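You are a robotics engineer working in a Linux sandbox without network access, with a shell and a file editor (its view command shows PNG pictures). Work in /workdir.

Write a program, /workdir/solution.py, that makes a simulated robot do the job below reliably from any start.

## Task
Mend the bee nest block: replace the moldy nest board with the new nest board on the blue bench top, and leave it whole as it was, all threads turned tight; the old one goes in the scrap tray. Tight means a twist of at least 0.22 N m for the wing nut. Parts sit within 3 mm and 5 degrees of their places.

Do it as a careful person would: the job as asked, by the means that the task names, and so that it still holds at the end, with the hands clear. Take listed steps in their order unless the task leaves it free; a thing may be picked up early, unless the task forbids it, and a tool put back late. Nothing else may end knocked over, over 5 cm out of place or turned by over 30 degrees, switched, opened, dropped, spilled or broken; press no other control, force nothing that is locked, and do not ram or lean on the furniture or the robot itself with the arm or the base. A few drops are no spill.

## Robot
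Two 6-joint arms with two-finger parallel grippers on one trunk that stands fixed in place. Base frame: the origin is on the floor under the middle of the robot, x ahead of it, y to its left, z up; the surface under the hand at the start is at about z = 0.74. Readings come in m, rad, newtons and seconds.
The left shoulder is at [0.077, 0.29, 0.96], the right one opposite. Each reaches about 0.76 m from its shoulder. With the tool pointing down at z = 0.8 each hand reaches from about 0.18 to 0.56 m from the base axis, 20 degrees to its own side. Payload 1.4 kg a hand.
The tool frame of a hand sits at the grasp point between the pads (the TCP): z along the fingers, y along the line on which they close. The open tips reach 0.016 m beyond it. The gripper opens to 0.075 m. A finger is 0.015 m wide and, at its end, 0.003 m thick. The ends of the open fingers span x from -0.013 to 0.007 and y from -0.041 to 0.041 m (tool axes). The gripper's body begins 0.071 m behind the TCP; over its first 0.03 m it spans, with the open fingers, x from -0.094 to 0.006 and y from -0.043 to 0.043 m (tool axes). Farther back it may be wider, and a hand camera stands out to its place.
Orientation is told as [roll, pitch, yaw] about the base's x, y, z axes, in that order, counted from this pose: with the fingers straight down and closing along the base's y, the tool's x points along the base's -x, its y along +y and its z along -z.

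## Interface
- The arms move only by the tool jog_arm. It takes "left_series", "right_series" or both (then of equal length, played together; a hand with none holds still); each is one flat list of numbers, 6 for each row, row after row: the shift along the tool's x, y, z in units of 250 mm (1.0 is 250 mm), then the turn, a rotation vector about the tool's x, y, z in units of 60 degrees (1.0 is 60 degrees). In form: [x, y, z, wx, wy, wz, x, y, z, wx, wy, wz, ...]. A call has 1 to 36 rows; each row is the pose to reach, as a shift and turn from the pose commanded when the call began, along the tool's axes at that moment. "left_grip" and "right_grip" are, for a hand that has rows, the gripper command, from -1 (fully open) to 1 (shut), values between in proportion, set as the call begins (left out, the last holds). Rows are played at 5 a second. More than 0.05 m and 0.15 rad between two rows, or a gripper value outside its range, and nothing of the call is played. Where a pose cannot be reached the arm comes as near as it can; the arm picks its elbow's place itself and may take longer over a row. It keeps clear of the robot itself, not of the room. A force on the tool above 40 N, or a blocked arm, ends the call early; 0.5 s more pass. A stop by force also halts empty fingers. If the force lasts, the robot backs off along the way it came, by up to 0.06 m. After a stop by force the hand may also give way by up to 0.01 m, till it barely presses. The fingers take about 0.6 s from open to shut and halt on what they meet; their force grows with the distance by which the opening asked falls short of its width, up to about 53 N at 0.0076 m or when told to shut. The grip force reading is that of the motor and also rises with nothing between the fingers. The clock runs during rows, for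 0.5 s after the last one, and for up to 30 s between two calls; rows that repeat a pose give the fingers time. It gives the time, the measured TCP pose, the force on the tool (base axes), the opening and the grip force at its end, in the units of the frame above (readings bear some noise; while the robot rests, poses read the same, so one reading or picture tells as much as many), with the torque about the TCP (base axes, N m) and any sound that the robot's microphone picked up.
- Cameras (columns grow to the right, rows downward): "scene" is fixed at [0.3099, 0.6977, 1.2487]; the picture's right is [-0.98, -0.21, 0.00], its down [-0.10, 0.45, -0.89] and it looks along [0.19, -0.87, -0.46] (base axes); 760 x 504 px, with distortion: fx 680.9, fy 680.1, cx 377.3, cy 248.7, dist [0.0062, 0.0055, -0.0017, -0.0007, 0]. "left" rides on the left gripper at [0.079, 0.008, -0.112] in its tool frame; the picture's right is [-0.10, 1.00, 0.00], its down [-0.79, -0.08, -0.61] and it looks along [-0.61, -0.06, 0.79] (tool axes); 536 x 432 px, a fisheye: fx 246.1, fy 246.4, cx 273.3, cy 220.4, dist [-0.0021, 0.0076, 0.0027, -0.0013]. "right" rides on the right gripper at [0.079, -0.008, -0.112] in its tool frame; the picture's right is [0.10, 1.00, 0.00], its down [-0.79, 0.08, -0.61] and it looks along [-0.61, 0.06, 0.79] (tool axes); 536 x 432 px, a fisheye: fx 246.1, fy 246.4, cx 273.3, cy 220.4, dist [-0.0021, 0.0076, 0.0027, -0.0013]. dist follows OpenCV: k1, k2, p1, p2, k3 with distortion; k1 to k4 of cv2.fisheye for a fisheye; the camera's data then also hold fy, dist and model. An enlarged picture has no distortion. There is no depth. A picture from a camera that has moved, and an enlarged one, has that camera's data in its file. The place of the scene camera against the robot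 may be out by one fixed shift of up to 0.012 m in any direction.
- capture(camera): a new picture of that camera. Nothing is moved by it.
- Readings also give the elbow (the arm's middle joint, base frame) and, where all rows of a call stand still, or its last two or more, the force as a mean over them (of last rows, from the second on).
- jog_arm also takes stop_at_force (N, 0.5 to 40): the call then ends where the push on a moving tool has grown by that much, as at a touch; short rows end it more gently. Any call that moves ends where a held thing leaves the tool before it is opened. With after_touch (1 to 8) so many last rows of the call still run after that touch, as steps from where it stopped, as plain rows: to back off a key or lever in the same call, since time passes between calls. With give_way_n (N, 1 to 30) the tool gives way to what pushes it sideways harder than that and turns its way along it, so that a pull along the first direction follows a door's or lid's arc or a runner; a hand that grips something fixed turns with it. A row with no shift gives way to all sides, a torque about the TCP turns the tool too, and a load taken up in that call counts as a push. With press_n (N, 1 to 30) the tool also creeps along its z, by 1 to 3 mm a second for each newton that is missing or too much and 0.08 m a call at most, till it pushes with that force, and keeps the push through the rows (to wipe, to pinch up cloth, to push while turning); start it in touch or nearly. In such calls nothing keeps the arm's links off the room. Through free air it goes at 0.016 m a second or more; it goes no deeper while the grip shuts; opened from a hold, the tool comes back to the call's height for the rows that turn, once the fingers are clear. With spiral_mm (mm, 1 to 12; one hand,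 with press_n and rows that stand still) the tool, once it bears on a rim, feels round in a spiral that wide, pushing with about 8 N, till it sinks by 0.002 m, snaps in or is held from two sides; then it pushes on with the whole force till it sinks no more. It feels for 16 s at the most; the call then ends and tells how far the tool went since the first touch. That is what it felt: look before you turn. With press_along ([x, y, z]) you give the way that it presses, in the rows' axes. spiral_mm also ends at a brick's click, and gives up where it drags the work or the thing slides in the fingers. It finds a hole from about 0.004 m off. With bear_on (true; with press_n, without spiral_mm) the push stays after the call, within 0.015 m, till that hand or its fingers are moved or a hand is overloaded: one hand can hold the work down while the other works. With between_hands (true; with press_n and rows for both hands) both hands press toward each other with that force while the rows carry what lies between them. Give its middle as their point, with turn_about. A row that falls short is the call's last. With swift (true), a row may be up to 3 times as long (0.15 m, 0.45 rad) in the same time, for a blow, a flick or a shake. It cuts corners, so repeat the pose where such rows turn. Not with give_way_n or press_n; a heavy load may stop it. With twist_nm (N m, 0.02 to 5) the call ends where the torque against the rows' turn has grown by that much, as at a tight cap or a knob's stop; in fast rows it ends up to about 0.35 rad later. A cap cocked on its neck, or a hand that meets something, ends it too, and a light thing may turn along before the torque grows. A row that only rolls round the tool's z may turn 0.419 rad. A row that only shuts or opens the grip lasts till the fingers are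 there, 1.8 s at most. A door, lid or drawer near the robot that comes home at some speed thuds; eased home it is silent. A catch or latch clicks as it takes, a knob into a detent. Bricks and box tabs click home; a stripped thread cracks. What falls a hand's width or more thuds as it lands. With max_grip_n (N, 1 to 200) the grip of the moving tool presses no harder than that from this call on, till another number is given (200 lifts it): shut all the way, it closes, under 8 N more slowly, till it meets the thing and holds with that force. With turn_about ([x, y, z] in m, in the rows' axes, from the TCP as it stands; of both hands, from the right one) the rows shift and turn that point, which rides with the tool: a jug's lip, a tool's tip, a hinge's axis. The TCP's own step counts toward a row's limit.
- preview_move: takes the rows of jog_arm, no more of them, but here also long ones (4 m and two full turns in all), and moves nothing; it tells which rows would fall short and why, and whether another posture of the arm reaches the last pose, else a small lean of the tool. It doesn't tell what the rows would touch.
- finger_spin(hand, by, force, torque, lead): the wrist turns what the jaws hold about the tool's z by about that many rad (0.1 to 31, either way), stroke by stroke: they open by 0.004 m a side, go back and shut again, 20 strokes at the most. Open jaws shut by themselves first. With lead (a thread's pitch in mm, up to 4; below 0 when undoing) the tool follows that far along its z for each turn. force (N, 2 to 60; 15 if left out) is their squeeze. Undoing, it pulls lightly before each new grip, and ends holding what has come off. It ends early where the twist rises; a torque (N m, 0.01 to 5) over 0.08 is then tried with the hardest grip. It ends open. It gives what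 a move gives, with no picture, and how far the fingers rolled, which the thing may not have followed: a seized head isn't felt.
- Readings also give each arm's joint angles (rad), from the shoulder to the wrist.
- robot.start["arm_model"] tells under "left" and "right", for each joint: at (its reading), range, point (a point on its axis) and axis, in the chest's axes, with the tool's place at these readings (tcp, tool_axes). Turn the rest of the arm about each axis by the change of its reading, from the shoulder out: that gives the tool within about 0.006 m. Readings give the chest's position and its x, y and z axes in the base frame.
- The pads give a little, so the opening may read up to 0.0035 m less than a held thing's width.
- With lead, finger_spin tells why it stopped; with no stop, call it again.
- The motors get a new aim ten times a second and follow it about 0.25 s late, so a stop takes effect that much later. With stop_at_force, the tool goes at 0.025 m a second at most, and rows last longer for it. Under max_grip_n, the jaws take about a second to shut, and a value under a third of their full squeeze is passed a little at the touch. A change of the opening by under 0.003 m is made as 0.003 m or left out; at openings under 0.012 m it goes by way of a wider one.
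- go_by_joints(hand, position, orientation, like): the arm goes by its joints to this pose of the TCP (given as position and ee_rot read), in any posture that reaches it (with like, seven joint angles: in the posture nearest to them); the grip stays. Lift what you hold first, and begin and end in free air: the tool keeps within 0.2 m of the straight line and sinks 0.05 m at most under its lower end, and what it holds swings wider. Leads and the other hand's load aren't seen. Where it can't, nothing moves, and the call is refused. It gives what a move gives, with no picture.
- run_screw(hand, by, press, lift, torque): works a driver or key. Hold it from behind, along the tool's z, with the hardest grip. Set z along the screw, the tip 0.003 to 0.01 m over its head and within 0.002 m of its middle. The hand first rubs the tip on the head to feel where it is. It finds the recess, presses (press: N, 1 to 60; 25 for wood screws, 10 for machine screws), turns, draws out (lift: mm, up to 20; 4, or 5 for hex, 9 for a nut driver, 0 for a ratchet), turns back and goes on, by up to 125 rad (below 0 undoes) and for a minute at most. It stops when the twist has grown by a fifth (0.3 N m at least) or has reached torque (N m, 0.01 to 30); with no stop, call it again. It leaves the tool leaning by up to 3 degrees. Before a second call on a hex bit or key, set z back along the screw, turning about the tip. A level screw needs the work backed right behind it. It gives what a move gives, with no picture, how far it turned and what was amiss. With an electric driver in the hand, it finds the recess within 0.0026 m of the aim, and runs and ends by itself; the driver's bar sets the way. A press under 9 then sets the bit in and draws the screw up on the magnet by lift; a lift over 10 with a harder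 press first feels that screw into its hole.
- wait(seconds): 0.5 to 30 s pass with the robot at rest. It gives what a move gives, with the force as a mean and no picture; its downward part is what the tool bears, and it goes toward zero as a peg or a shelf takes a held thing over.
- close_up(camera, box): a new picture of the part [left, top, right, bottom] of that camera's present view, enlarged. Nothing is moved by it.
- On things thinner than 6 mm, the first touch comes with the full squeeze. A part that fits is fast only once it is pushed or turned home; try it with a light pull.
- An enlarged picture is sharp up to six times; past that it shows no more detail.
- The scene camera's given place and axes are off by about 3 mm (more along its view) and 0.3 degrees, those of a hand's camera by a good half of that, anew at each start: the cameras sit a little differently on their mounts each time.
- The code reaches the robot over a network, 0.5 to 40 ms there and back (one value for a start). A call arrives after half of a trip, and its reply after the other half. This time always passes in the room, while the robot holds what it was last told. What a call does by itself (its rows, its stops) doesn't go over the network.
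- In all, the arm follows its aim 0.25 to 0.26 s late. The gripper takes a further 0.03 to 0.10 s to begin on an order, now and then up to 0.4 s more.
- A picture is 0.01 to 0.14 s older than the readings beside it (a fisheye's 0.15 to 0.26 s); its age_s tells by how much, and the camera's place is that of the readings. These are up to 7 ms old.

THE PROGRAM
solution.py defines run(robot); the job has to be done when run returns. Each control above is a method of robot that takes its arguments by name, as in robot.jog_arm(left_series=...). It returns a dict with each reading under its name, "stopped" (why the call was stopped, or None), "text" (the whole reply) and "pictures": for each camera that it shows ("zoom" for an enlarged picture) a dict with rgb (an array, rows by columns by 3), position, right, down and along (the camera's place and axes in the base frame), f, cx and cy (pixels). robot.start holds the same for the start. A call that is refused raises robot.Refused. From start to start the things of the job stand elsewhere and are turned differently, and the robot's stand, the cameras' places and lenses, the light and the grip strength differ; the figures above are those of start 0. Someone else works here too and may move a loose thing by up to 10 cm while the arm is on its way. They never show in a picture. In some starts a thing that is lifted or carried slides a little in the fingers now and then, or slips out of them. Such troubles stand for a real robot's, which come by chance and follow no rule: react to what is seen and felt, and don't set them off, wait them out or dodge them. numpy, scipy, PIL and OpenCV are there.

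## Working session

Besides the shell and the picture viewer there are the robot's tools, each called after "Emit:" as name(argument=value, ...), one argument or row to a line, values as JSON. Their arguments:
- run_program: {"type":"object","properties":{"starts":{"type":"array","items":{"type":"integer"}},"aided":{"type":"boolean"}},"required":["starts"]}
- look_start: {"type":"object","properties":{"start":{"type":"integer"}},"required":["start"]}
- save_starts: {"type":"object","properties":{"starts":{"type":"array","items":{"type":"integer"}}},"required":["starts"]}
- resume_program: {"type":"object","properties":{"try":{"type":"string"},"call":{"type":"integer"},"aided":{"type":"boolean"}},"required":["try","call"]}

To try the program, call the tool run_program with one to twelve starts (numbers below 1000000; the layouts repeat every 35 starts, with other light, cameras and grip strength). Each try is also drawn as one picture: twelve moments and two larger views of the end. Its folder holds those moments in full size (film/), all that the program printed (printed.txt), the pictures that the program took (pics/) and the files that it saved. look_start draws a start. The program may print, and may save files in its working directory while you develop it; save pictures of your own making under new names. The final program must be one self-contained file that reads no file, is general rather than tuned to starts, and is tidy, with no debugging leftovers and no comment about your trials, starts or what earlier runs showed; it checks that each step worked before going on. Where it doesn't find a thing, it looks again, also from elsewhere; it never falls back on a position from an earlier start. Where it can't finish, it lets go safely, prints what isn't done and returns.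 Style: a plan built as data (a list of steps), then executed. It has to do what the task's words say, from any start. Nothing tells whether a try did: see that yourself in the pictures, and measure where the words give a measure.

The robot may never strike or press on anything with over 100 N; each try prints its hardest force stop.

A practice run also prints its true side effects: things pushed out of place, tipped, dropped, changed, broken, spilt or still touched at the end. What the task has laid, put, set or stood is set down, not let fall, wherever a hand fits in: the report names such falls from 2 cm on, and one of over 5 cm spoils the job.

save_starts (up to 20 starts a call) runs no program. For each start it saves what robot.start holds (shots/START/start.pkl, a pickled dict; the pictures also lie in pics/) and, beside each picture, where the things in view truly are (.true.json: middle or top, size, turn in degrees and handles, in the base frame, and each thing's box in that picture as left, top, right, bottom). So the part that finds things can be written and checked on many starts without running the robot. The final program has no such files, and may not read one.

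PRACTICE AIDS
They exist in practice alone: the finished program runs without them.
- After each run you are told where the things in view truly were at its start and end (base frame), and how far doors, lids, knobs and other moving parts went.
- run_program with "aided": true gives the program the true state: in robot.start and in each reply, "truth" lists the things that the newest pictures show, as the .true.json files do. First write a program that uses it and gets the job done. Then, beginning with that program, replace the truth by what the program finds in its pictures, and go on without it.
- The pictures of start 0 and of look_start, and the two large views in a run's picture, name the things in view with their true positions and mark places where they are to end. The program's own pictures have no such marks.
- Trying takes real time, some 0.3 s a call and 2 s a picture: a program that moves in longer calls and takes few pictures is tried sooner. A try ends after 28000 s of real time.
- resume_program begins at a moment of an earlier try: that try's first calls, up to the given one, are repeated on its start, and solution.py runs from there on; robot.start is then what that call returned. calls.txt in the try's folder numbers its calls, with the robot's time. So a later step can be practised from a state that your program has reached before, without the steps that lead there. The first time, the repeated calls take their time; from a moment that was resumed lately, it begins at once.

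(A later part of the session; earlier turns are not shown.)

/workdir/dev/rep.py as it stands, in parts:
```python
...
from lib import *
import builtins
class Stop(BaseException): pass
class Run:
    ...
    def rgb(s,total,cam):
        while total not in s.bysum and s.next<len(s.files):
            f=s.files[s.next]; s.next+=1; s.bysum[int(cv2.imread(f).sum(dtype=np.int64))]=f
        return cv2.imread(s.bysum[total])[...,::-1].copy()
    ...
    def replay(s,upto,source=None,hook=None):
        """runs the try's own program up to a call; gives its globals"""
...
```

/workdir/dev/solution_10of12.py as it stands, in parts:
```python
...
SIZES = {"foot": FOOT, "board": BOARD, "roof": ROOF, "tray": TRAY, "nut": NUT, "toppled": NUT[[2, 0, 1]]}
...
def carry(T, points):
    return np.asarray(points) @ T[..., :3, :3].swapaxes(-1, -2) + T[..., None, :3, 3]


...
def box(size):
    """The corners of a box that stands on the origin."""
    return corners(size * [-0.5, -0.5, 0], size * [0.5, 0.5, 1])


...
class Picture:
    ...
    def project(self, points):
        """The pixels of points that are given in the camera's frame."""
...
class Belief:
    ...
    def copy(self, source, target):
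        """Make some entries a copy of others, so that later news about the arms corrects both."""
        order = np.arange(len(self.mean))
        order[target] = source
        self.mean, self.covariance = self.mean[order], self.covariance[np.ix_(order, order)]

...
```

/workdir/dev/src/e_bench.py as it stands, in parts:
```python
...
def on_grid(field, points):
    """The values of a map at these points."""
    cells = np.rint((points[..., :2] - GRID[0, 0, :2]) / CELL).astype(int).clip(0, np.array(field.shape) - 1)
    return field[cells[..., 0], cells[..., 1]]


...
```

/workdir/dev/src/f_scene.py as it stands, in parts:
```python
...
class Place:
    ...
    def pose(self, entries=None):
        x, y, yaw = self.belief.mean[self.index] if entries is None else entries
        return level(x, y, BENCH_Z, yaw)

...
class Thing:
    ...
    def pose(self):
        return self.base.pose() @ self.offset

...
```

Emit:
run_program(
  starts=[22,15,17,3,9,18],
  aided=true,
)

```text
start 22: the program ran to its end; ended at 993 s after 752 calls; force stops 0; side effects: nest foot was pushed out of place; picture: runs/033_start22/film.png
truly, at the start (base frame, m): nest board middle [0.455, -0.065, 0.769], turned -30.0 degrees; nest board middle [0.455, -0.065, 0.784], turned -30.0 degrees; nest board middle [0.525, 0.107, 0.747], turned 106.0 degrees; nest board middle [0.455, -0.065, 0.814], turned -30.0 degrees; nest board middle [0.455, -0.065, 0.829], turned -30.0 degrees; roof board middle [0.455, -0.065, 0.845], turned -30.0 degrees; wing nut middle [0.426, -0.115, 0.862], turned -30.0 degrees; wing nut middle [0.484, -0.015, 0.862], turned -30.0 degrees; moldy nest board middle [0.455, -0.065, 0.799], turned -30.0 degrees; scrap tray top [0.419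, -0.304, 0.744], turned -110.0 degrees; scrap tray middle [0.419, -0.304, 0.751], turned -110.0 degrees; nest block foot middle [0.455, -0.065, 0.804], turned -30.0 degrees; escape cone middle [0.32, -0.5, 0.766], turned -90.0 degrees
truly, at the end (base frame, m): nest board middle [0.368, -0.054, 0.769], turned -30.0 degrees; nest board middle [0.368, -0.054, 0.784], turned -30.0 degrees; nest board middle [0.525, 0.107, 0.747], turned 106.0 degrees; nest board middle [0.368, -0.054, 0.814], turned -30.0 degrees; nest board middle [0.368, -0.054, 0.829], turned -30.0 degrees; roof board middle [0.368, -0.054, 0.845], turned -30.0 degrees; wing nut middle [0.339, -0.104, 0.862], turned -30.0 degrees; wing nut middle [0.553, -0.187, 0.746], turned 173.0 degrees; moldy nest board middle [0.368, -0.054, 0.799], turned -30.0 degrees; scrap tray top [0.419, -0.304, 0.744], turned -110.0 degrees; escape cone middle [0.32, -0.5, 0.766], turned -90.0 degrees; escape cone middle [0.32, -0.57, 0.766], turned -90.0 degrees; mini hive roof middle [0.37, 0.55, 0.755], turned -90.0 degrees; scrap tray middle [0.419, -0.304, 0.751], turned -110.0 degrees; mini frame middle [0.55, 0.477, 0.795], turned -90.0 degrees; frame feeder middle [0.55, 0.432, 0.795], turned -90.0 degrees
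; the commanded pose is now the measured one
483 670s found (144.2 95.8 0.0 | -63.4 t0.0) toppled TRUE d[ 29.4 -10.    2.5] yaw 90 tilt 0
487 680s trying to fetch: wing nut 1 is not where it was
495 686s found (154.5 63.6 0.0 | -63.3 t0.0) nut TRUE d[-2.9 -2.2 -0.5] yaw -0 tilt 0
513 712s fetched TRUE d[-2.3 -2.6 -0.5] yaw -1 tilt 0
522 722s trying to drop: the left arm cannot reach there
525 728s trying to drop: the left arm cannot reach there
528 731s trying to drop: the left arm cannot reach there
535 744s trying to fetch: missing
551 750s found (280.1 -127.7 0.0 | 102.2 t0.0) toppled TRUE d[-127.3 -175.9   -0.5] yaw -62 tilt 117
555 763s trying to fetch: wing nut 1 is not where it was
582 779s found (279.3 -129.5 0.0 | 82.9 t0.0) toppled TRUE d[-130.  -174.    -0.5] yaw -43 tilt 117
589 795s trying to fetch: wing nut 1 is not where it was
615 813s found (280.1 -130.1 0.0 | 82.0 t0.0) toppled TRUE d[-131.2 -174.3   -0.5] yaw -42 tilt 117
622 828s trying to fetch: wing nut 1 is not where it was
650 844s found (157.8 -7.2 0.0 | 96.0 t0.0) toppled TRUE d[  35.8 -127.8   -0.5] yaw -56 tilt 117
654 858s trying to fetch: wing nut 1 is not where it was
674 864s found (73.6 -102.5 0.0 | 41.3 t0.0) toppled TRUE d[-3.4 -9.  -0.5] yaw -1 tilt 117
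715 953s trying to fetch: wing nut 1 is not where it was
734 958s found (-91.5 -32.7 0.0 | 160.8 t0.0) toppled TRUE d[-17.6  41.5 115.5] yaw 18 tilt 0
734 958s trying to fetch: zero-size array to reduction operation maximum which has no identity
737 973s found (-91.5 -32.7 0.0 | 160.8 t0.0) toppled TRUE d[-17.6  41.5 115.5] yaw 18 tilt 0
737 973s trying to fetch: zero-size array to reduction operation maximum which has no identity
740 976s found (-91.5 -32.7 0.0 | 160.8 t0.0) toppled TRUE d[-17.6  41.5 115.5] yaw 18 tilt 0
740 976s trying to fetch: zero-size array to reduction operation maximum which has no identity
743 980s found (-91.5 -32.7 0.0 | 160.8 t0.0) toppled TRUE d[-17.6  41.5 115.5] yaw 18 tilt 0
743 980s trying to fetch: zero-size array to reduction operation maximum which has no identity
746 984s found (-91.5 -32.7 0.0 | 160.8 t0.0) toppled TRUE d[-17.6  41.5 115.5] yaw 18 tilt 0
746 984s trying to fetch: zero-size array to reduction operation maximum which has no identity
749 987s found (-91.5 -32.7 0.0 | 160.8 t0.0) toppled TRUE d[-17.6  41.5 115.5] yaw 18 tilt 0
749 987s trying to fetch: zero-size array to reduction operation maximum which has no identity
749 987s not done: fetch
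752 993s end real 1016 s

start 15: the program ran to its end; ended at 825 s after 598 calls; force stops 0; side effects: nest foot was pushed out of place; picture: runs/033_start15/film.png
truly, at the start (base frame, m): nest board middle [0.455, -0.015, 0.769], turned -30.0 degrees; nest board middle [0.455, -0.015, 0.784], turned -30.0 degrees; nest board middle [0.548, 0.159, 0.747], turned -108.0 degrees; nest board middle [0.455, -0.015, 0.814], turned -30.0 degrees; nest board middle [0.455, -0.015, 0.829], turned -30.0 degrees; roof board middle [0.455, -0.015, 0.845], turned -30.0 degrees; wing nut middle [0.426, -0.065, 0.862], turned -30.0 degrees; wing nut middle [0.484, 0.035, 0.862], turned -30.0 degrees; moldy nest board middle [0.455, -0.015, 0.799], turned -30.0 degrees; scrap tray top [0.427, -0.261, 0.744], turned -95.0 degrees; nest block foot middle [0.455, -0.015, 0.804], turned -30.0 degrees; scrap tray middle [0.427, -0.261, 0.751], turned -95.0 degrees; escape cone middle [0.32, -0.45, 0.766], turned -90.0 degrees
truly, at the end (base frame, m): nest board middle [0.353, 0.074, 0.769], turned -29.0 degrees; nest board middle [0.353, 0.074, 0.784], turned -29.0 degrees; nest board middle [0.548, 0.159, 0.747], turned -108.0 degrees; nest board middle [0.353, 0.074, 0.814], turned -29.0 degrees; nest board middle [0.353, 0.074, 0.829], turned -29.0 degrees; roof board middle [0.353, 0.074, 0.845], turned -29.0 degrees; wing nut middle [0.325, 0.023, 0.862], turned -29.0 degrees; wing nut middle [0.502, 0.05, 0.746], turned 81.0 degrees; moldy nest board middle [0.353, 0.074, 0.799], turned -29.0 degrees; scrap tray top [0.427, -0.261, 0.744], turned -95.0 degrees; escape cone middle [0.32, -0.45, 0.766], turned -90.0 degrees; escape cone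 middle [0.32, -0.52, 0.766], turned -90.0 degrees; mini hive roof middle [0.37, 0.6, 0.755], turned -90.0 degrees; scrap tray middle [0.427, -0.261, 0.751], turned -95.0 degrees; frame feeder middle [0.55, 0.482, 0.795], turned -90.0 degrees; mini frame middle [0.55, 0.527, 0.795], turned -90.0 degrees
ot where it was
352 509s found (168.4 -129.7 0.0 | -0.1 t0.0) toppled TRUE d[-11.1 -26.   -0.5] yaw -4 tilt 90
422 633s fetched TRUE d[  5.4 -14.   -0.5] yaw -3 tilt 0
431 645s trying to drop: the left arm cannot reach there
434 651s trying to drop: the left arm cannot reach there
437 654s trying to drop: the left arm cannot reach there
439 656s trying to drop: the left arm cannot reach there
445 668s trying to fetch: missing
489 692s found (82.8 -32.8 22.0 | 52.7 t0.0) toppled TRUE d[ 18.5 -29.4 -12.5] yaw -84 tilt 77
504 725s shift (409.1 5.2 740.0 | 62.5 t0.0) goal (349.1 95.2 740.0 | 62.5 t0.0) got (362.3 86.6 740.0 | 62.7 t0.0) TRUE d[ -5.3 -11.6  -0.5] yaw -3 tilt 0
507 732s trying to fetch: something holds the left arm back
511 737s found (82.8 -32.8 22.0 | 52.7 t0.0) toppled TRUE d[ 72.5 -95.1 -22.5] yaw 56 tilt 90
514 744s trying to fetch: something holds the left arm back
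518 749s found (82.8 -32.8 22.0 | 52.7 t0.0) toppled TRUE d[ 72.5 -95.1 -22.5] yaw 56 tilt 90
518 749s shift (362.3 86.6 740.0 | 62.7 t0.0) goal (362.3 86.6 740.0 | 62.7 t0.0) got (362.3 86.6 740.0 | 62.7 t0.0) TRUE d[ -9.3 -12.6  -0.5] yaw -2 tilt 0
522 756s trying to fetch: wing nut 1 is not where it was
581 788s found (123.9 -281.6 0.0 | 159.6 t0.0) toppled TRUE d[-163.6  -23.9   -0.5] yaw -53 tilt 90
581 788s trying to fetch: no hand can get at wing nut 1
583 805s found (123.9 -281.6 0.0 | 159.6 t0.0) toppled TRUE d[-163.6  -23.9   -0.5] yaw -53 tilt 90
583 805s trying to fetch: no hand can get at wing nut 1
585 807s found (123.9 -281.6 0.0 | 159.6 t0.0) toppled TRUE d[-163.6  -23.9   -0.5] yaw -53 tilt 90
585 807s trying to fetch: no hand can get at wing nut 1
587 810s found (123.9 -281.6 0.0 | 159.6 t0.0) toppled TRUE d[-163.6  -23.9   -0.5] yaw -53 tilt 90
587 810s trying to fetch: no hand can get at wing nut 1
589 813s found (123.9 -281.6 0.0 | 159.6 t0.0) toppled TRUE d[-163.6  -23.9   -0.5] yaw -53 tilt 90
589 813s trying to fetch: no hand can get at wing nut 1
591 815s found (123.9 -281.6 0.0 | 159.6 t0.0) toppled TRUE d[-163.6  -23.9   -0.5] yaw -53 tilt 90
591 815s trying to fetch: no hand can get at wing nut 1
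593 818s found (123.9 -281.6 0.0 | 159.6 t0.0) toppled TRUE d[-163.6  -23.9   -0.5] yaw -53 tilt 90
593 818s trying to fetch: no hand can get at wing nut 1
595 821s found (123.9 -281.6 0.0 | 159.6 t0.0) toppled TRUE d[-163.6  -23.9   -0.5] yaw -53 tilt 90
595 821s trying to fetch: no hand can get at wing nut 1
595 821s not done: fetch
598 825s end real 839 s

start 17: the program ran to its end; ended at 535 s after 291 calls; force stops 0; side effects: none; picture: runs/033_start17/film.png
truly, at the start (base frame, m): nest board middle [0.455, 0.085, 0.769], turned -30.0 degrees; nest board middle [0.455, 0.085, 0.784], turned -30.0 degrees; nest board middle [0.5, 0.267, 0.747], turned 76.0 degrees; nest board middle [0.455, 0.085, 0.814], turned -30.0 degrees; nest board middle [0.455, 0.085, 0.829], turned -30.0 degrees; roof board middle [0.455, 0.085, 0.845], turned -30.0 degrees; wing nut middle [0.426, 0.035, 0.862], turned -30.0 degrees; wing nut middle [0.484, 0.135, 0.862], turned -30.0 degrees; moldy nest board middle [0.455, 0.085, 0.799], turned -30.0 degrees; scrap tray top [0.507, -0.14, 0.744], turned -84.0 degrees; nest block foot middle [0.455, 0.085, 0.804], turned -30.0 degrees; escape cone middle [0.32, -0.35, 0.766], turned -90.0 degrees; scrap tray middle [0.507, -0.14, 0.751], turned -84.0 degrees; escape cone middle [0.32, -0.42, 0.766], turned -90.0 degrees
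truly, at the end (base frame, m): nest board middle [0.446, 0.087, 0.769], turned -30.0 degrees; nest board middle [0.446, 0.087, 0.784], turned -30.0 degrees; nest board middle [0.5, 0.267, 0.747], turned 76.0 degrees; nest board middle [0.446, 0.087, 0.814], turned -30.0 degrees; nest board middle [0.446, 0.087, 0.829], turned -30.0 degrees; roof board middle [0.446, 0.087, 0.845], turned -30.0 degrees; wing nut middle [0.309, 0.079, 0.749], turned -140.0 degrees; wing nut middle [0.477, -0.001, 0.749], turned -51.0 degrees; moldy nest board middle [0.446, 0.087, 0.799], turned -30.0 degrees; scrap tray top [0.507, -0.14, 0.744], turned -84.0 degrees; escape cone middle [0.32, -0.42, 0.766], turned -90.0 degrees; escape cone middle [0.32, -0.35, 0.766], turned -90.0 degrees; short batten middle [0.507, -0.43, 0.749], turned 0.0 degrees; short batten middle [0.507, -0.377, 0.749], turned 0.0 degrees; long batten middle [0.297, -0.735, 0.749], turned -90.0 degrees; mini hive roof middle [0.37, 0.7, 0.755], turned -90.0 degrees
 -2 tilt 0
266 487s trying to fetch: no hand can get at wing nut 1
268 491s found (-62.2 -63.0 0.0 | -112.6 t0.0) nut TRUE d[ 5.7 -5.  -0.5] yaw -1 tilt 0
268 491s shift (444.7 88.4 740.0 | 62.1 t0.0) goal (444.7 88.4 740.0 | 62.1 t0.0) got (444.7 88.4 740.0 | 62.1 t0.0) TRUE d[ 1.3 -1.4 -0.5] yaw -2 tilt 0
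268 491s trying to fetch: no hand can get at wing nut 1
270 494s found (-62.2 -63.0 0.0 | -112.6 t0.0) nut TRUE d[ 5.7 -5.  -0.5] yaw -1 tilt 0
270 494s shift (444.7 88.4 740.0 | 62.1 t0.0) goal (444.7 88.4 740.0 | 62.1 t0.0) got (444.7 88.4 740.0 | 62.1 t0.0) TRUE d[ 1.3 -1.4 -0.5] yaw -2 tilt 0
270 494s trying to fetch: no hand can get at wing nut 1
272 498s found (-62.2 -63.0 0.0 | -112.6 t0.0) nut TRUE d[ 5.7 -5.  -0.5] yaw -1 tilt 0
272 498s shift (444.7 88.4 740.0 | 62.1 t0.0) goal (444.7 88.4 740.0 | 62.1 t0.0) got (444.7 88.4 740.0 | 62.1 t0.0) TRUE d[ 1.3 -1.4 -0.5] yaw -2 tilt 0
272 498s trying to fetch: no hand can get at wing nut 1
275 504s found (-62.2 -63.0 0.0 | -112.6 t0.0) nut TRUE d[ 5.7 -5.  -0.5] yaw -1 tilt 0
275 504s shift (444.7 88.4 740.0 | 62.1 t0.0) goal (444.7 88.4 740.0 | 62.1 t0.0) got (444.7 88.4 740.0 | 62.1 t0.0) TRUE d[ 1.3 -1.4 -0.5] yaw -2 tilt 0
275 504s trying to fetch: no hand can get at wing nut 1
278 509s found (-62.2 -63.0 0.0 | -112.6 t0.0) nut TRUE d[ 5.7 -5.  -0.5] yaw -1 tilt 0
278 509s shift (444.7 88.4 740.0 | 62.1 t0.0) goal (444.7 88.4 740.0 | 62.1 t0.0) got (444.7 88.4 740.0 | 62.1 t0.0) TRUE d[ 1.3 -1.4 -0.5] yaw -2 tilt 0
278 509s trying to fetch: no hand can get at wing nut 1
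281 514s found (-62.2 -63.0 0.0 | -112.6 t0.0) nut TRUE d[ 5.7 -5.  -0.5] yaw -1 tilt 0
281 514s shift (444.7 88.4 740.0 | 62.1 t0.0) goal (444.7 88.4 740.0 | 62.1 t0.0) got (444.7 88.4 740.0 | 62.1 t0.0) TRUE d[ 1.3 -1.4 -0.5] yaw -2 tilt 0
281 514s trying to fetch: no hand can get at wing nut 1
284 520s found (-62.2 -63.0 0.0 | -112.6 t0.0) nut TRUE d[ 5.7 -5.  -0.5] yaw -1 tilt 0
284 520s shift (444.7 88.4 740.0 | 62.1 t0.0) goal (444.7 88.4 740.0 | 62.1 t0.0) got (444.7 88.4 740.0 | 62.1 t0.0) TRUE d[ 1.3 -1.4 -0.5] yaw -2 tilt 0
284 520s trying to fetch: no hand can get at wing nut 1
287 525s found (-62.2 -63.0 0.0 | -112.6 t0.0) nut TRUE d[ 5.7 -5.  -0.5] yaw -1 tilt 0
287 525s shift (444.7 88.4 740.0 | 62.1 t0.0) goal (444.7 88.4 740.0 | 62.1 t0.0) got (444.7 88.4 740.0 | 62.1 t0.0) TRUE d[ 1.3 -1.4 -0.5] yaw -2 tilt 0
287 525s trying to fetch: no hand can get at wing nut 1
287 525s not done: fetch
291 535s end real 512 s

start 3: the program ran to its end; ended at 494 s after 292 calls; force stops 0; side effects: none; picture: runs/033_start3/film.png
truly, at the start (base frame, m): nest board middle [0.455, 0.135, 0.769], turned -30.0 degrees; nest board middle [0.455, 0.135, 0.784], turned -30.0 degrees; nest board middle [0.436, 0.335, 0.747], turned 127.0 degrees; nest board middle [0.455, 0.135, 0.814], turned -30.0 degrees; nest board middle [0.455, 0.135, 0.829], turned -30.0 degrees; roof board middle [0.455, 0.135, 0.845], turned -30.0 degrees; wing nut middle [0.426, 0.085, 0.862], turned -30.0 degrees; wing nut middle [0.484, 0.185, 0.862], turned -30.0 degrees; moldy nest board middle [0.455, 0.135, 0.799], turned -30.0 degrees; scrap tray top [0.484, -0.138, 0.744], turned -92.0 degrees; nest block foot middle [0.455, 0.135, 0.804], turned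 -30.0 degrees; scrap tray middle [0.484, -0.138, 0.751], turned -92.0 degrees; escape cone middle [0.32, -0.3, 0.766], turned -90.0 degrees; escape cone middle [0.32, -0.37, 0.766], turned -90.0 degrees
truly, at the end (base frame, m): nest board middle [0.446, 0.138, 0.769], turned -26.0 degrees; nest board middle [0.446, 0.138, 0.784], turned -26.0 degrees; nest board middle [0.436, 0.335, 0.747], turned 127.0 degrees; nest board middle [0.446, 0.138, 0.814], turned -26.0 degrees; nest board middle [0.446, 0.138, 0.829], turned -26.0 degrees; roof board middle [0.446, 0.138, 0.845], turned -26.0 degrees; wing nut middle [0.304, 0.125, 0.749], turned -119.0 degrees; wing nut middle [0.602, 0.141, 0.746], turned -61.0 degrees; moldy nest board middle [0.446, 0.138, 0.799], turned -26.0 degrees; scrap tray top [0.484, -0.138, 0.744], turned -92.0 degrees; escape cone middle [0.32, -0.37, 0.766], turned -90.0 degrees; escape cone middle [0.32, -0.3, 0.766], turned -90.0 degrees; long batten middle [0.297, -0.685, 0.749], turned -90.0 degrees; short batten middle [0.507, -0.38, 0.749], turned 0.0 degrees; long batten middle [0.35, -0.685, 0.749], turned -90.0 degrees; short batten middle [0.507, -0.327, 0.749], turned 0.0 degrees
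31 38s shift (452.3 132.7 740.0 | 59.8 t0.0) goal (452.3 132.7 740.0 | 59.8 t0.0) got (452.3 132.7 740.0 | 59.8 t0.0) TRUE d[ 2.7  2.3 -0.5] yaw 0 tilt 0
242 440s trying to fetch: missing
269 456s found (-12.2 -278.8 0.0 | -172.5 t0.0) toppled TRUE d[-85.4 141.1  -0.5] yaw -42 tilt 117
269 456s trying to fetch: no hand can get at wing nut 1
271 464s found (-12.2 -278.8 0.0 | -172.5 t0.0) toppled TRUE d[-85.4 141.1  -0.5] yaw -42 tilt 117
271 464s trying to fetch: no hand can get at wing nut 1
273 467s found (-12.2 -278.8 0.0 | -172.5 t0.0) toppled TRUE d[-85.4 141.1  -0.5] yaw -42 tilt 117
273 467s trying to fetch: no hand can get at wing nut 1
275 470s found (-12.2 -278.8 0.0 | -172.5 t0.0) toppled TRUE d[-85.4 141.1  -0.5] yaw -42 tilt 117
275 470s trying to fetch: no hand can get at wing nut 1
277 472s found (-12.2 -278.8 0.0 | -172.5 t0.0) toppled TRUE d[-85.4 141.1  -0.5] yaw -42 tilt 117
277 472s trying to fetch: no hand can get at wing nut 1
279 475s found (-12.2 -278.8 0.0 | -172.5 t0.0) toppled TRUE d[-85.4 141.1  -0.5] yaw -42 tilt 117
279 475s trying to fetch: no hand can get at wing nut 1
281 478s found (-12.2 -278.8 0.0 | -172.5 t0.0) toppled TRUE d[-85.4 141.1  -0.5] yaw -42 tilt 117
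281 478s trying to fetch: no hand can get at wing nut 1
283 481s found (-12.2 -278.8 0.0 | -172.5 t0.0) toppled TRUE d[-85.4 141.1  -0.5] yaw -42 tilt 117
283 481s trying to fetch: no hand can get at wing nut 1
285 483s found (-12.2 -278.8 0.0 | -172.5 t0.0) toppled TRUE d[-85.4 141.1  -0.5] yaw -42 tilt 117
285 483s trying to fetch: no hand can get at wing nut 1
287 486s found (-12.2 -278.8 0.0 | -172.5 t0.0) toppled TRUE d[-85.4 141.1  -0.5] yaw -42 tilt 117
287 486s trying to fetch: no hand can get at wing nut 1
289 489s found (-12.2 -278.8 0.0 | -172.5 t0.0) toppled TRUE d[-85.4 141.1  -0.5] yaw -42 tilt 117
289 489s trying to fetch: no hand can get at wing nut 1
289 489s not done: fetch
292 494s end real 497 s

start 9: the program ran to its end; ended at 627 s after 372 calls; force stops 0; side effects: none; picture: runs/033_start9/film.png
truly, at the start (base frame, m): nest board middle [0.455, 0.085, 0.769], turned -30.0 degrees; nest board middle [0.455, 0.085, 0.784], turned -30.0 degrees; nest board middle [0.486, 0.276, 0.747], turned 116.0 degrees; nest board middle [0.455, 0.085, 0.814], turned -30.0 degrees; nest board middle [0.455, 0.085, 0.829], turned -30.0 degrees; roof board middle [0.455, 0.085, 0.845], turned -30.0 degrees; wing nut middle [0.426, 0.035, 0.862], turned -30.0 degrees; wing nut middle [0.484, 0.135, 0.862], turned -30.0 degrees; moldy nest board middle [0.455, 0.085, 0.799], turned -30.0 degrees; scrap tray top [0.422, -0.178, 0.744], turned -86.0 degrees; nest block foot middle [0.455, 0.085, 0.804], turned -30.0 degrees; scrap tray middle [0.422, -0.178, 0.751], turned -86.0 degrees; escape cone middle [0.32, -0.35, 0.766], turned -90.0 degrees; escape cone middle [0.32, -0.42, 0.766], turned -90.0 degrees
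truly, at the end (base frame, m): nest board middle [0.452, 0.087, 0.769], turned -30.0 degrees; nest board middle [0.452, 0.086, 0.784], turned -30.0 degrees; nest board middle [0.486, 0.276, 0.747], turned 116.0 degrees; nest board middle [0.453, 0.086, 0.814], turned -30.0 degrees; nest board middle [0.453, 0.086, 0.829], turned -30.0 degrees; roof board middle [0.453, 0.086, 0.845], turned -30.0 degrees; wing nut middle [0.302, 0.082, 0.749], turned -140.0 degrees; wing nut middle [0.467, 0.025, 0.771], turned -112.0 degrees; moldy nest board middle [0.452, 0.087, 0.799], turned -30.0 degrees; scrap tray top [0.422, -0.178, 0.744], turned -86.0 degrees; escape cone middle [0.32, -0.42, 0.766], turned -90.0 degrees; escape cone middle [0.32, -0.35, 0.766], turned -90.0 degrees; short batten middle [0.507, -0.43, 0.749], turned 0.0 degrees; short batten middle [0.507, -0.377, 0.749], turned 0.0 degrees; scrap tray middle [0.422, -0.178, 0.751], turned -86.0 degrees; mini hive roof middle [0.37, 0.7, 0.755], turned -90.0 degrees
RUE d[ 1.3  1.  -0.5] yaw 0 tilt 0
353 589s trying to fetch: no hand can get at wing nut 1
355 593s found (-45.7 -43.6 22.0 | 8.5 t0.0) nut TRUE d[ 0.6  1.4 -0.5] yaw -0 tilt 0
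355 593s shift (451.7 85.0 740.0 | 59.9 t0.0) goal (451.7 85.0 740.0 | 59.9 t0.0) got (451.7 85.0 740.0 | 59.9 t0.0) TRUE d[ 1.3  1.  -0.5] yaw 0 tilt 0
355 593s trying to fetch: no hand can get at wing nut 1
357 597s found (-45.7 -43.6 22.0 | 8.5 t0.0) nut TRUE d[ 0.6  1.4 -0.5] yaw -0 tilt 0
357 597s shift (451.7 85.0 740.0 | 59.9 t0.0) goal (451.7 85.0 740.0 | 59.9 t0.0) got (451.7 85.0 740.0 | 59.9 t0.0) TRUE d[ 1.3  1.  -0.5] yaw 0 tilt 0
357 597s trying to fetch: no hand can get at wing nut 1
359 600s found (-45.7 -43.6 22.0 | 8.5 t0.0) nut TRUE d[ 0.6  1.4 -0.5] yaw -0 tilt 0
359 600s shift (451.7 85.0 740.0 | 59.9 t0.0) goal (451.7 85.0 740.0 | 59.9 t0.0) got (451.7 85.0 740.0 | 59.9 t0.0) TRUE d[ 1.3  1.  -0.5] yaw 0 tilt 0
359 600s trying to fetch: no hand can get at wing nut 1
361 604s found (-45.7 -43.6 22.0 | 8.5 t0.0) nut TRUE d[ 0.6  1.4 -0.5] yaw -0 tilt 0
361 604s shift (451.7 85.0 740.0 | 59.9 t0.0) goal (451.7 85.0 740.0 | 59.9 t0.0) got (451.7 85.0 740.0 | 59.9 t0.0) TRUE d[ 1.3  1.  -0.5] yaw 0 tilt 0
361 604s trying to fetch: no hand can get at wing nut 1
363 608s found (-45.7 -43.6 22.0 | 8.5 t0.0) nut TRUE d[ 0.6  1.4 -0.5] yaw -0 tilt 0
363 608s shift (451.7 85.0 740.0 | 59.9 t0.0) goal (451.7 85.0 740.0 | 59.9 t0.0) got (451.7 85.0 740.0 | 59.9 t0.0) TRUE d[ 1.3  1.  -0.5] yaw 0 tilt 0
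363 608s trying to fetch: no hand can get at wing nut 1
365 611s found (-45.7 -43.6 22.0 | 8.5 t0.0) nut TRUE d[ 0.6  1.4 -0.5] yaw -0 tilt 0
365 611s shift (451.7 85.0 740.0 | 59.9 t0.0) goal (451.7 85.0 740.0 | 59.9 t0.0) got (451.7 85.0 740.0 | 59.9 t0.0) TRUE d[ 1.3  1.  -0.5] yaw 0 tilt 0
365 611s trying to fetch: no hand can get at wing nut 1
367 615s found (-45.7 -43.6 22.0 | 8.5 t0.0) nut TRUE d[ 0.6  1.4 -0.5] yaw -0 tilt 0
367 615s shift (451.7 85.0 740.0 | 59.9 t0.0) goal (451.7 85.0 740.0 | 59.9 t0.0) got (451.7 85.0 740.0 | 59.9 t0.0) TRUE d[ 1.3  1.  -0.5] yaw 0 tilt 0
367 615s trying to fetch: no hand can get at wing nut 1
369 618s found (-45.7 -43.6 22.0 | 8.5 t0.0) nut TRUE d[ 0.6  1.4 -0.5] yaw -0 tilt 0
369 618s shift (451.7 85.0 740.0 | 59.9 t0.0) goal (451.7 85.0 740.0 | 59.9 t0.0) got (451.7 85.0 740.0 | 59.9 t0.0) TRUE d[ 1.3  1.  -0.5] yaw 0 tilt 0
369 618s trying to fetch: no hand can get at wing nut 1
369 618s not done: fetch
372 627s end real 576 s

start 18: the program ran to its end; ended at 338 s after 196 calls; force stops 0; side effects: nest foot was pushed out of place; picture: runs/033_start18/film.png
truly, at the start (base frame, m): nest board middle [0.505, 0.135, 0.769], turned -30.0 degrees; nest board middle [0.505, 0.135, 0.784], turned -30.0 degrees; nest board middle [0.458, 0.361, 0.747], turned 8.0 degrees; nest board middle [0.505, 0.135, 0.814], turned -30.0 degrees; nest board middle [0.505, 0.135, 0.829], turned -30.0 degrees; roof board middle [0.505, 0.135, 0.845], turned -30.0 degrees; wing nut middle [0.476, 0.085, 0.862], turned -30.0 degrees; wing nut middle [0.534, 0.185, 0.862], turned -30.0 degrees; moldy nest board middle [0.505, 0.135, 0.799], turned -30.0 degrees; scrap tray top [0.478, -0.116, 0.744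], turned -109.0 degrees; scrap tray middle [0.478, -0.116, 0.751], turned -109.0 degrees; nest block foot middle [0.505, 0.135, 0.804], turned -30.0 degrees; escape cone middle [0.37, -0.3, 0.766], turned -90.0 degrees; escape cone middle [0.37, -0.37, 0.766], turned -90.0 degrees
truly, at the end (base frame, m): nest board middle [0.426, 0.163, 0.769], turned -29.0 degrees; nest board middle [0.426, 0.163, 0.784], turned -29.0 degrees; nest board middle [0.458, 0.361, 0.747], turned 8.0 degrees; nest board middle [0.426, 0.163, 0.814], turned -29.0 degrees; nest board middle [0.426, 0.163, 0.829], turned -29.0 degrees; roof board middle [0.426, 0.163, 0.845], turned -29.0 degrees; wing nut middle [0.398, 0.113, 0.862], turned -29.0 degrees; wing nut middle [0.475, 0.157, 0.771], turned 56.0 degrees; moldy nest board middle [0.426, 0.163, 0.799], turned -29.0 degrees; scrap tray top [0.478, -0.116, 0.744], turned -109.0 degrees; escape cone middle [0.37, -0.37, 0.766], turned -90.0 degrees; escape cone middle [0.37, -0.3, 0.766], turned -90.0 degrees; long batten middle [0.347, -0.685, 0.749], turned -90.0 degrees; long batten middle [0.4, -0.685, 0.749], turned -90.0 degrees; nest block foot middle [0.426, 0.163, 0.804], turned -29.0 degrees; short batten middle [0.557, -0.38, 0.749], turned 0.0 degrees
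w 0 tilt 0
177 304s trying to fetch: no hand can get at wing nut 1
179 308s found (18.8 -46.0 22.0 | 175.1 t0.0) nut TRUE d[-1.6  3.6 -0.5] yaw 0 tilt 0
179 308s shift (427.3 159.6 740.0 | 60.7 t0.0) goal (427.3 159.6 740.0 | 60.7 t0.0) got (427.3 159.6 740.0 | 60.7 t0.0) TRUE d[-1.3  3.4 -0.5] yaw 0 tilt 0
179 308s trying to fetch: no hand can get at wing nut 1
181 311s found (18.8 -46.0 22.0 | 175.1 t0.0) nut TRUE d[-1.6  3.6 -0.5] yaw 0 tilt 0
181 311s shift (427.3 159.6 740.0 | 60.7 t0.0) goal (427.3 159.6 740.0 | 60.7 t0.0) got (427.3 159.6 740.0 | 60.7 t0.0) TRUE d[-1.3  3.4 -0.5] yaw 0 tilt 0
181 311s trying to fetch: no hand can get at wing nut 1
183 314s found (18.8 -46.0 22.0 | 175.1 t0.0) nut TRUE d[-1.6  3.6 -0.5] yaw 0 tilt 0
183 314s shift (427.3 159.6 740.0 | 60.7 t0.0) goal (427.3 159.6 740.0 | 60.7 t0.0) got (427.3 159.6 740.0 | 60.7 t0.0) TRUE d[-1.3  3.4 -0.5] yaw 0 tilt 0
183 314s trying to fetch: no hand can get at wing nut 1
185 318s found (18.8 -46.0 22.0 | 175.1 t0.0) nut TRUE d[-1.6  3.6 -0.5] yaw 0 tilt 0
185 318s shift (427.3 159.6 740.0 | 60.7 t0.0) goal (427.3 159.6 740.0 | 60.7 t0.0) got (427.3 159.6 740.0 | 60.7 t0.0) TRUE d[-1.3  3.4 -0.5] yaw 0 tilt 0
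185 318s trying to fetch: no hand can get at wing nut 1
187 321s found (18.8 -46.0 22.0 | 175.1 t0.0) nut TRUE d[-1.6  3.6 -0.5] yaw 0 tilt 0
187 321s shift (427.3 159.6 740.0 | 60.7 t0.0) goal (427.3 159.6 740.0 | 60.7 t0.0) got (427.3 159.6 740.0 | 60.7 t0.0) TRUE d[-1.3  3.4 -0.5] yaw 0 tilt 0
187 321s trying to fetch: no hand can get at wing nut 1
189 325s found (18.8 -46.0 22.0 | 175.1 t0.0) nut TRUE d[-1.6  3.6 -0.5] yaw 0 tilt 0
189 325s shift (427.3 159.6 740.0 | 60.7 t0.0) goal (427.3 159.6 740.0 | 60.7 t0.0) got (427.3 159.6 740.0 | 60.7 t0.0) TRUE d[-1.3  3.4 -0.5] yaw 0 tilt 0
189 325s trying to fetch: no hand can get at wing nut 1
191 328s found (18.8 -46.0 22.0 | 175.1 t0.0) nut TRUE d[-1.6  3.6 -0.5] yaw 0 tilt 0
191 328s shift (427.3 159.6 740.0 | 60.7 t0.0) goal (427.3 159.6 740.0 | 60.7 t0.0) got (427.3 159.6 740.0 | 60.7 t0.0) TRUE d[-1.3  3.4 -0.5] yaw 0 tilt 0
191 328s trying to fetch: no hand can get at wing nut 1
193 332s found (18.8 -46.0 22.0 | 175.1 t0.0) nut TRUE d[-1.6  3.6 -0.5] yaw 0 tilt 0
193 332s shift (427.3 159.6 740.0 | 60.7 t0.0) goal (427.3 159.6 740.0 | 60.7 t0.0) got (427.3 159.6 740.0 | 60.7 t0.0) TRUE d[-1.3  3.4 -0.5] yaw 0 tilt 0
193 332s trying to fetch: no hand can get at wing nut 1
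193 332s not done: fetch
196 338s end real 342 s
```

```bash
cd /workdir/dev && for s in 22 15 17 3 9 18; do echo "== $s"; grep -B4 "spot? wing nut 1 .* True" /workdir/runs/033_start$s/log.txt | grep "spot? wing nut 1 .* True" | cut -c1-140; done; cat > n6.py <<'E'
from rep import *
import sys,builtins
tiles=[]
for name in sys.argv[1:]:
    r=Run(name); rows=[]
    def hook(G):
        G['builtins']=type('B',(),{'print':staticmethod(lambda *a,**k:None)})
        last={}
        def h(s,arm,thing,T,spread,b,res):
            if res is not None and thing in s.nuts: last[id(res)]=b
        G['_G']['hook']=h
        ad=G['Scene'].adopt
        def adopt(s,arm,thing,fit,kind,floor):
            ok=ad(s,arm,thing,fit,kind,floor)
            if ok and thing in s.nuts:
                f,pic,shape,guess=last[id(fit)]; tr=G['_true'](thing); d=np.linalg.norm([float(v) for v in tr[tr.index('[')+1:tr.index(']')].split()]) if tr else 999
                rows.append(dict(rgb=pic.rgb,pic=pic,pose=f.pose,kind=kind,q=f.quality,d=d,room=float(on_grid(s.map.room,thing.pose()[:3,3])),name=name,n=G['_G']['n']))
                u=pic.project(carry(f.pose,box(SIZES[kind]))); c=u.mean(0); rad=max(np.ptp(u,axis=0).max()*1.2,20)
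                im=cv2.resize(cv2.getRectSubPix(pic.rgb.clip(0,255).astype('u1')[...,::-1].copy(),(int(2*rad),)*2,tuple(map(float,c))),(200,200),interpolation=cv2.INTER_CUBIC)
                cv2.putText(im,'%s q%.2f d%.0f r%.0f'%(kind[0],f.quality,d,rows[-1]['room']*1e3),(2,14),0,.5,(0,255,0) if d<20 else (0,0,255),2); tiles.append(im)
            return ok
        G['Scene'].adopt=adopt
    r.replay(10**6,hook=hook)
pickle.dump(tiles,open('/tmp/tiles_%s.pkl'%sys.argv[1],'wb'))
E
export OMP_NUM_THREADS=1; (python3 n6.py 033_start15 033_start3 033_start17 > o0.txt 2>&1 &) ; time python3 n6.py 033_start22 033_start9 033_start18; sleep 20; cat o0.txt; ls /tmp/tiles*
```

```text
== 22
 173  277.2  spot? wing nut 1 right True (452.2 -135.2 740.0 | -13.0 t0.0) TRUE d[-7.2 -3.8 -0.5] yaw 3 tilt 90
 226  364.3  spot? wing nut 1 right True (448.8 -123.3 740.0 | -29.0 t0.0) TRUE d[-5.8 -6.7 -0.5] yaw -3 tilt 90
 282  420.1  spot? wing nut 1 right True (462.7 -73.5 740.0 | 57.1 t0.0) TRUE d[-6.7 -6.5 -0.5] yaw 1 tilt 117
 309  438.8  spot? wing nut 1 right True (464.1 -76.3 740.0 | 56.3 t0.0) TRUE d[-8.1 -3.7 -0.5] yaw 2 tilt 117
 336  477.8  spot? wing nut 1 right True (496.5 -56.0 740.0 | 10.3 t0.0) TRUE d[-7.5 -4.  -0.5] yaw -1 tilt 90
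 358  508.0  spot? wing nut 1 right True (453.9 -122.3 740.0 | -20.9 t0.0) TRUE d[-6.9 -6.7 -0.5] yaw -2 tilt 90
 414  568.0  spot? wing nut 1 right True (521.6 -181.9 740.0 | 85.5 t0.0) TRUE d[-6.6 -5.1 -0.5] yaw -3 tilt 90
 452  600.9  spot? wing nut 1 right True (521.7 -181.7 740.0 | 85.5 t0.0) TRUE d[-6.7 -5.3 -0.5] yaw -2 tilt 90
 495  686.1  spot? wing nut 1 left True (393.9 114.2 740.0 | -2.7 t0.0) TRUE d[-2.9 -2.2 -0.5] yaw -0 tilt 0
 551  749.7  spot? wing nut 1 left True (622.3 130.9 740.0 | 162.9 t0.0) TRUE d[-127.3 -175.9   -0.5] yaw -62 tilt 117
 582  779.0  spot? wing nut 1 left True (625.0 129.0 740.0 | 143.5 t0.0) TRUE d[-130.  -174.    -0.5] yaw -43 tilt 117
 615  812.8  spot? wing nut 1 left True (626.2 129.3 740.0 | 142.6 t0.0) TRUE d[-131.2 -174.3   -0.5] yaw -42 tilt 117
 650  844.4  spot? wing nut 1 left True (459.2 82.8 740.0 | 156.6 t0.0) TRUE d[  35.8 -127.8   -0.5] yaw -56 tilt 117
 674  864.1  spot? wing nut 1 left True (498.4 -36.0 740.0 | 102.1 t0.0) TRUE d[-3.4 -9.  -0.5] yaw -1 tilt 117
 734  958.5  spot? wing nut 1 right True (356.6 -145.5 740.0 | -138.4 t0.0) TRUE d[-17.6  41.5 115.5] yaw 18 tilt 0
== 15
 168  290.5  spot? wing nut 1 left True (560.4 59.8 740.0 | -113.3 t0.0) TRUE d[ -4.4 -16.8  -0.5] yaw -1 tilt 90
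 209  349.3  spot? wing nut 1 left True (538.3 92.0 740.0 | -139.9 t0.0) TRUE d[ -3.3 -12.   -0.5] yaw -5 tilt 90
 290  434.3  spot? wing nut 1 right True (593.7 42.1 740.0 | -73.8 t0.0) TRUE d[ -9.7 -19.1  -0.5] yaw 62 tilt 117
 305  457.7  spot? wing nut 1 right True (603.9 50.5 740.0 | -9.3 t0.0) TRUE d[-19.9 -27.5  -0.5] yaw -3 tilt 117
 317  471.3  spot? wing nut 1 right True (608.7 51.8 740.0 | -9.6 t0.0) TRUE d[-24.7 -28.8  -0.5] yaw -2 tilt 117
 352  509.2  spot? wing nut 1 left True (605.1 98.0 740.0 | 62.7 t0.0) TRUE d[-11.1 -26.   -0.5] yaw -4 tilt 90
 489  692.4  spot? wing nut 1 left True (476.5 63.4 762.0 | 115.2 t0.0) TRUE d[ 18.5 -29.4 -12.5] yaw -84 tilt 77
 581  788.4  spot? wing nut 1 left True (665.6 73.9 740.0 | -136.4 t0.0) TRUE d[-163.6  -23.9   -0.5] yaw -53 tilt 90
== 17
 243  441.3  spot? wing nut 1 left True (472.0 -0.3 740.0 | -50.2 t0.0) TRUE d[ 5.  -0.7 -0.5] yaw -1 tilt 0
== 3
 269  455.8  spot? wing nut 1 left True (687.4 -0.1 740.0 | -109.0 t0.0) TRUE d[-85.4 141.1  -0.5] yaw -42 tilt 117
== 9
 257  440.3  spot? wing nut 1 left True (481.9 -6.4 740.0 | -42.2 t0.0) TRUE d[ 2.1  1.4 -0.5] yaw -2 tilt 0
 349  579.4  spot? wing nut 1 left True (466.4 23.6 762.0 | 68.3 t0.0) TRUE d[ 0.6  1.4 -0.5] yaw -0 tilt 0
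== 18
 157  268.7  spot? wing nut 1 left True (534.3 119.6 762.0 | -124.4 t0.0) TRUE d[-1.3  3.4 -0.5] yaw 0 tilt 0
/tmp/tiles_033_start15.pkl
/tmp/tiles_033_start22.pkl
real	5m40.426s
user	5m33.698s
sys	0m2.158s
```

```bash
cd /workdir/dev && python3 - <<'E'
import pickle,glob,numpy as np,cv2
T=sum([pickle.load(open(f,'rb')) for f in sorted(glob.glob('/tmp/tiles_033*.pkl'))],[])
T+=[T[0]*0]*(-len(T)%7)
cv2.imwrite('m.png',np.vstack([np.hstack(T[i:i+7]) for i in range(0,len(T),7)]))
E
grep -n "holds the left\|drag\|travel" /workdir/runs/033_start15/log.txt | sed -n '/ 489 /,/ 522 /p' | cut -c1-200
```

```text
650: 489  692.4  drag wing nut 1 -0.29 left grasp (2.2 -2.2 19.6 | 135.0 t165.0) (476.5 63.4 762.0 | 115.2 t0.0) -> (545.8 103.4 740.0 | 115.2 t0.0)
652: 490  704.6   travel l (408.3 4.7 905.1 | -117.7 t171.7) err [-0.   1.   0.2  6.   0.9 -2.9]
672: 504  724.9  drag wing nut 1 -0.29 left grasp (2.2 -2.2 19.6 | 135.0 t165.0) (429.5 145.1 762.0 | 115.4 t0.0) -> (498.8 105.1 740.0 | 115.4 t0.0)
674: 507  731.8 ## trying to fetch: something holds the left arm back
678: 511  737.4  drag wing nut 1 0.19 left grasp (4.0 -4.0 18.6 | 135.0 t152.0) (429.5 145.1 762.0 | 115.4 t0.0) -> (429.5 225.1 740.0 | 115.4 t0.0)
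680: 514  743.5 ## trying to fetch: something holds the left arm back
684: 518  749.1  drag wing nut 1 0.02 left grasp (-2.2 -2.2 19.6 | 45.0 t165.0) (429.5 145.1 762.0 | 115.4 t0.0) -> (429.5 225.1 740.0 | 115.4 t0.0)
687: 518  749.1  drag wing nut 1 0.02 left grasp (-2.2 -2.2 19.6 | 45.0 t165.0) (429.5 145.1 762.0 | 115.4 t0.0) -> (429.5 225.1 740.0 | 115.4 t0.0)
689: 520  756.5   travel l (432.7 143.1 820.8 | 160.3 t165.4) err [ 0.3 -0.9 -0.8 -5.9 -6.1  0.6]
719: 546  777.6   travel l (294.9 170.9 1000.7 | 179.7 t163.1) err [-1.6  0.9 -0.8  3.   1.8 -3.8]
744: 560  788.4   travel l (266.4 336.7 1002.1 | -160.6 t163.0) err [-0.3 -2.1  0.6  5.2  1.6 -8.3]
771: 581  788.4  drag wing nut 1 -0.85 left grasp (-1.9 0.0 19.9 | 180.0 t171.0) (665.6 73.9 740.0 | -136.4 t0.0) -> (596.3 113.9 740.0 | -136.4 t0.0)
774: 583  804.6  drag wing nut 1 -0.85 left grasp (-1.9 0.0 19.9 | 180.0 t171.0) (665.6 73.9 740.0 | -136.4 t0.0) -> (596.3 113.9 740.0 | -136.4 t0.0)
777: 585  807.3  drag wing nut 1 -0.85 left grasp (-1.9 0.0 19.9 | 180.0 t171.0) (665.6 73.9 740.0 | -136.4 t0.0) -> (596.3 113.9 740.0 | -136.4 t0.0)
780: 587  810.0  drag wing nut 1 -0.85 left grasp (-1.9 0.0 19.9 | 180.0 t171.0) (665.6 73.9 740.0 | -136.4 t0.0) -> (596.3 113.9 740.0 | -136.4 t0.0)
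783: 589  812.6  drag wing nut 1 -0.85 left grasp (-1.9 0.0 19.9 | 180.0 t171.0) (665.6 73.9 740.0 | -136.4 t0.0) -> (596.3 113.9 740.0 | -136.4 t0.0)
786: 591  815.3  drag wing nut 1 -0.85 left grasp (-1.9 0.0 19.9 | 180.0 t171.0) (665.6 73.9 740.0 | -136.4 t0.0) -> (596.3 113.9 740.0 | -136.4 t0.0)
789: 593  817.9  drag wing nut 1 -0.85 left grasp (-1.9 0.0 19.9 | 180.0 t171.0) (665.6 73.9 740.0 | -136.4 t0.0) -> (596.3 113.9 740.0 | -136.4 t0.0)
792: 595  820.6  drag wing nut 1 -0.85 left grasp (-1.9 0.0 19.9 | 180.0 t171.0) (665.6 73.9 740.0 | -136.4 t0.0) -> (596.3 113.9 740.0 | -136.4 t0.0)
```

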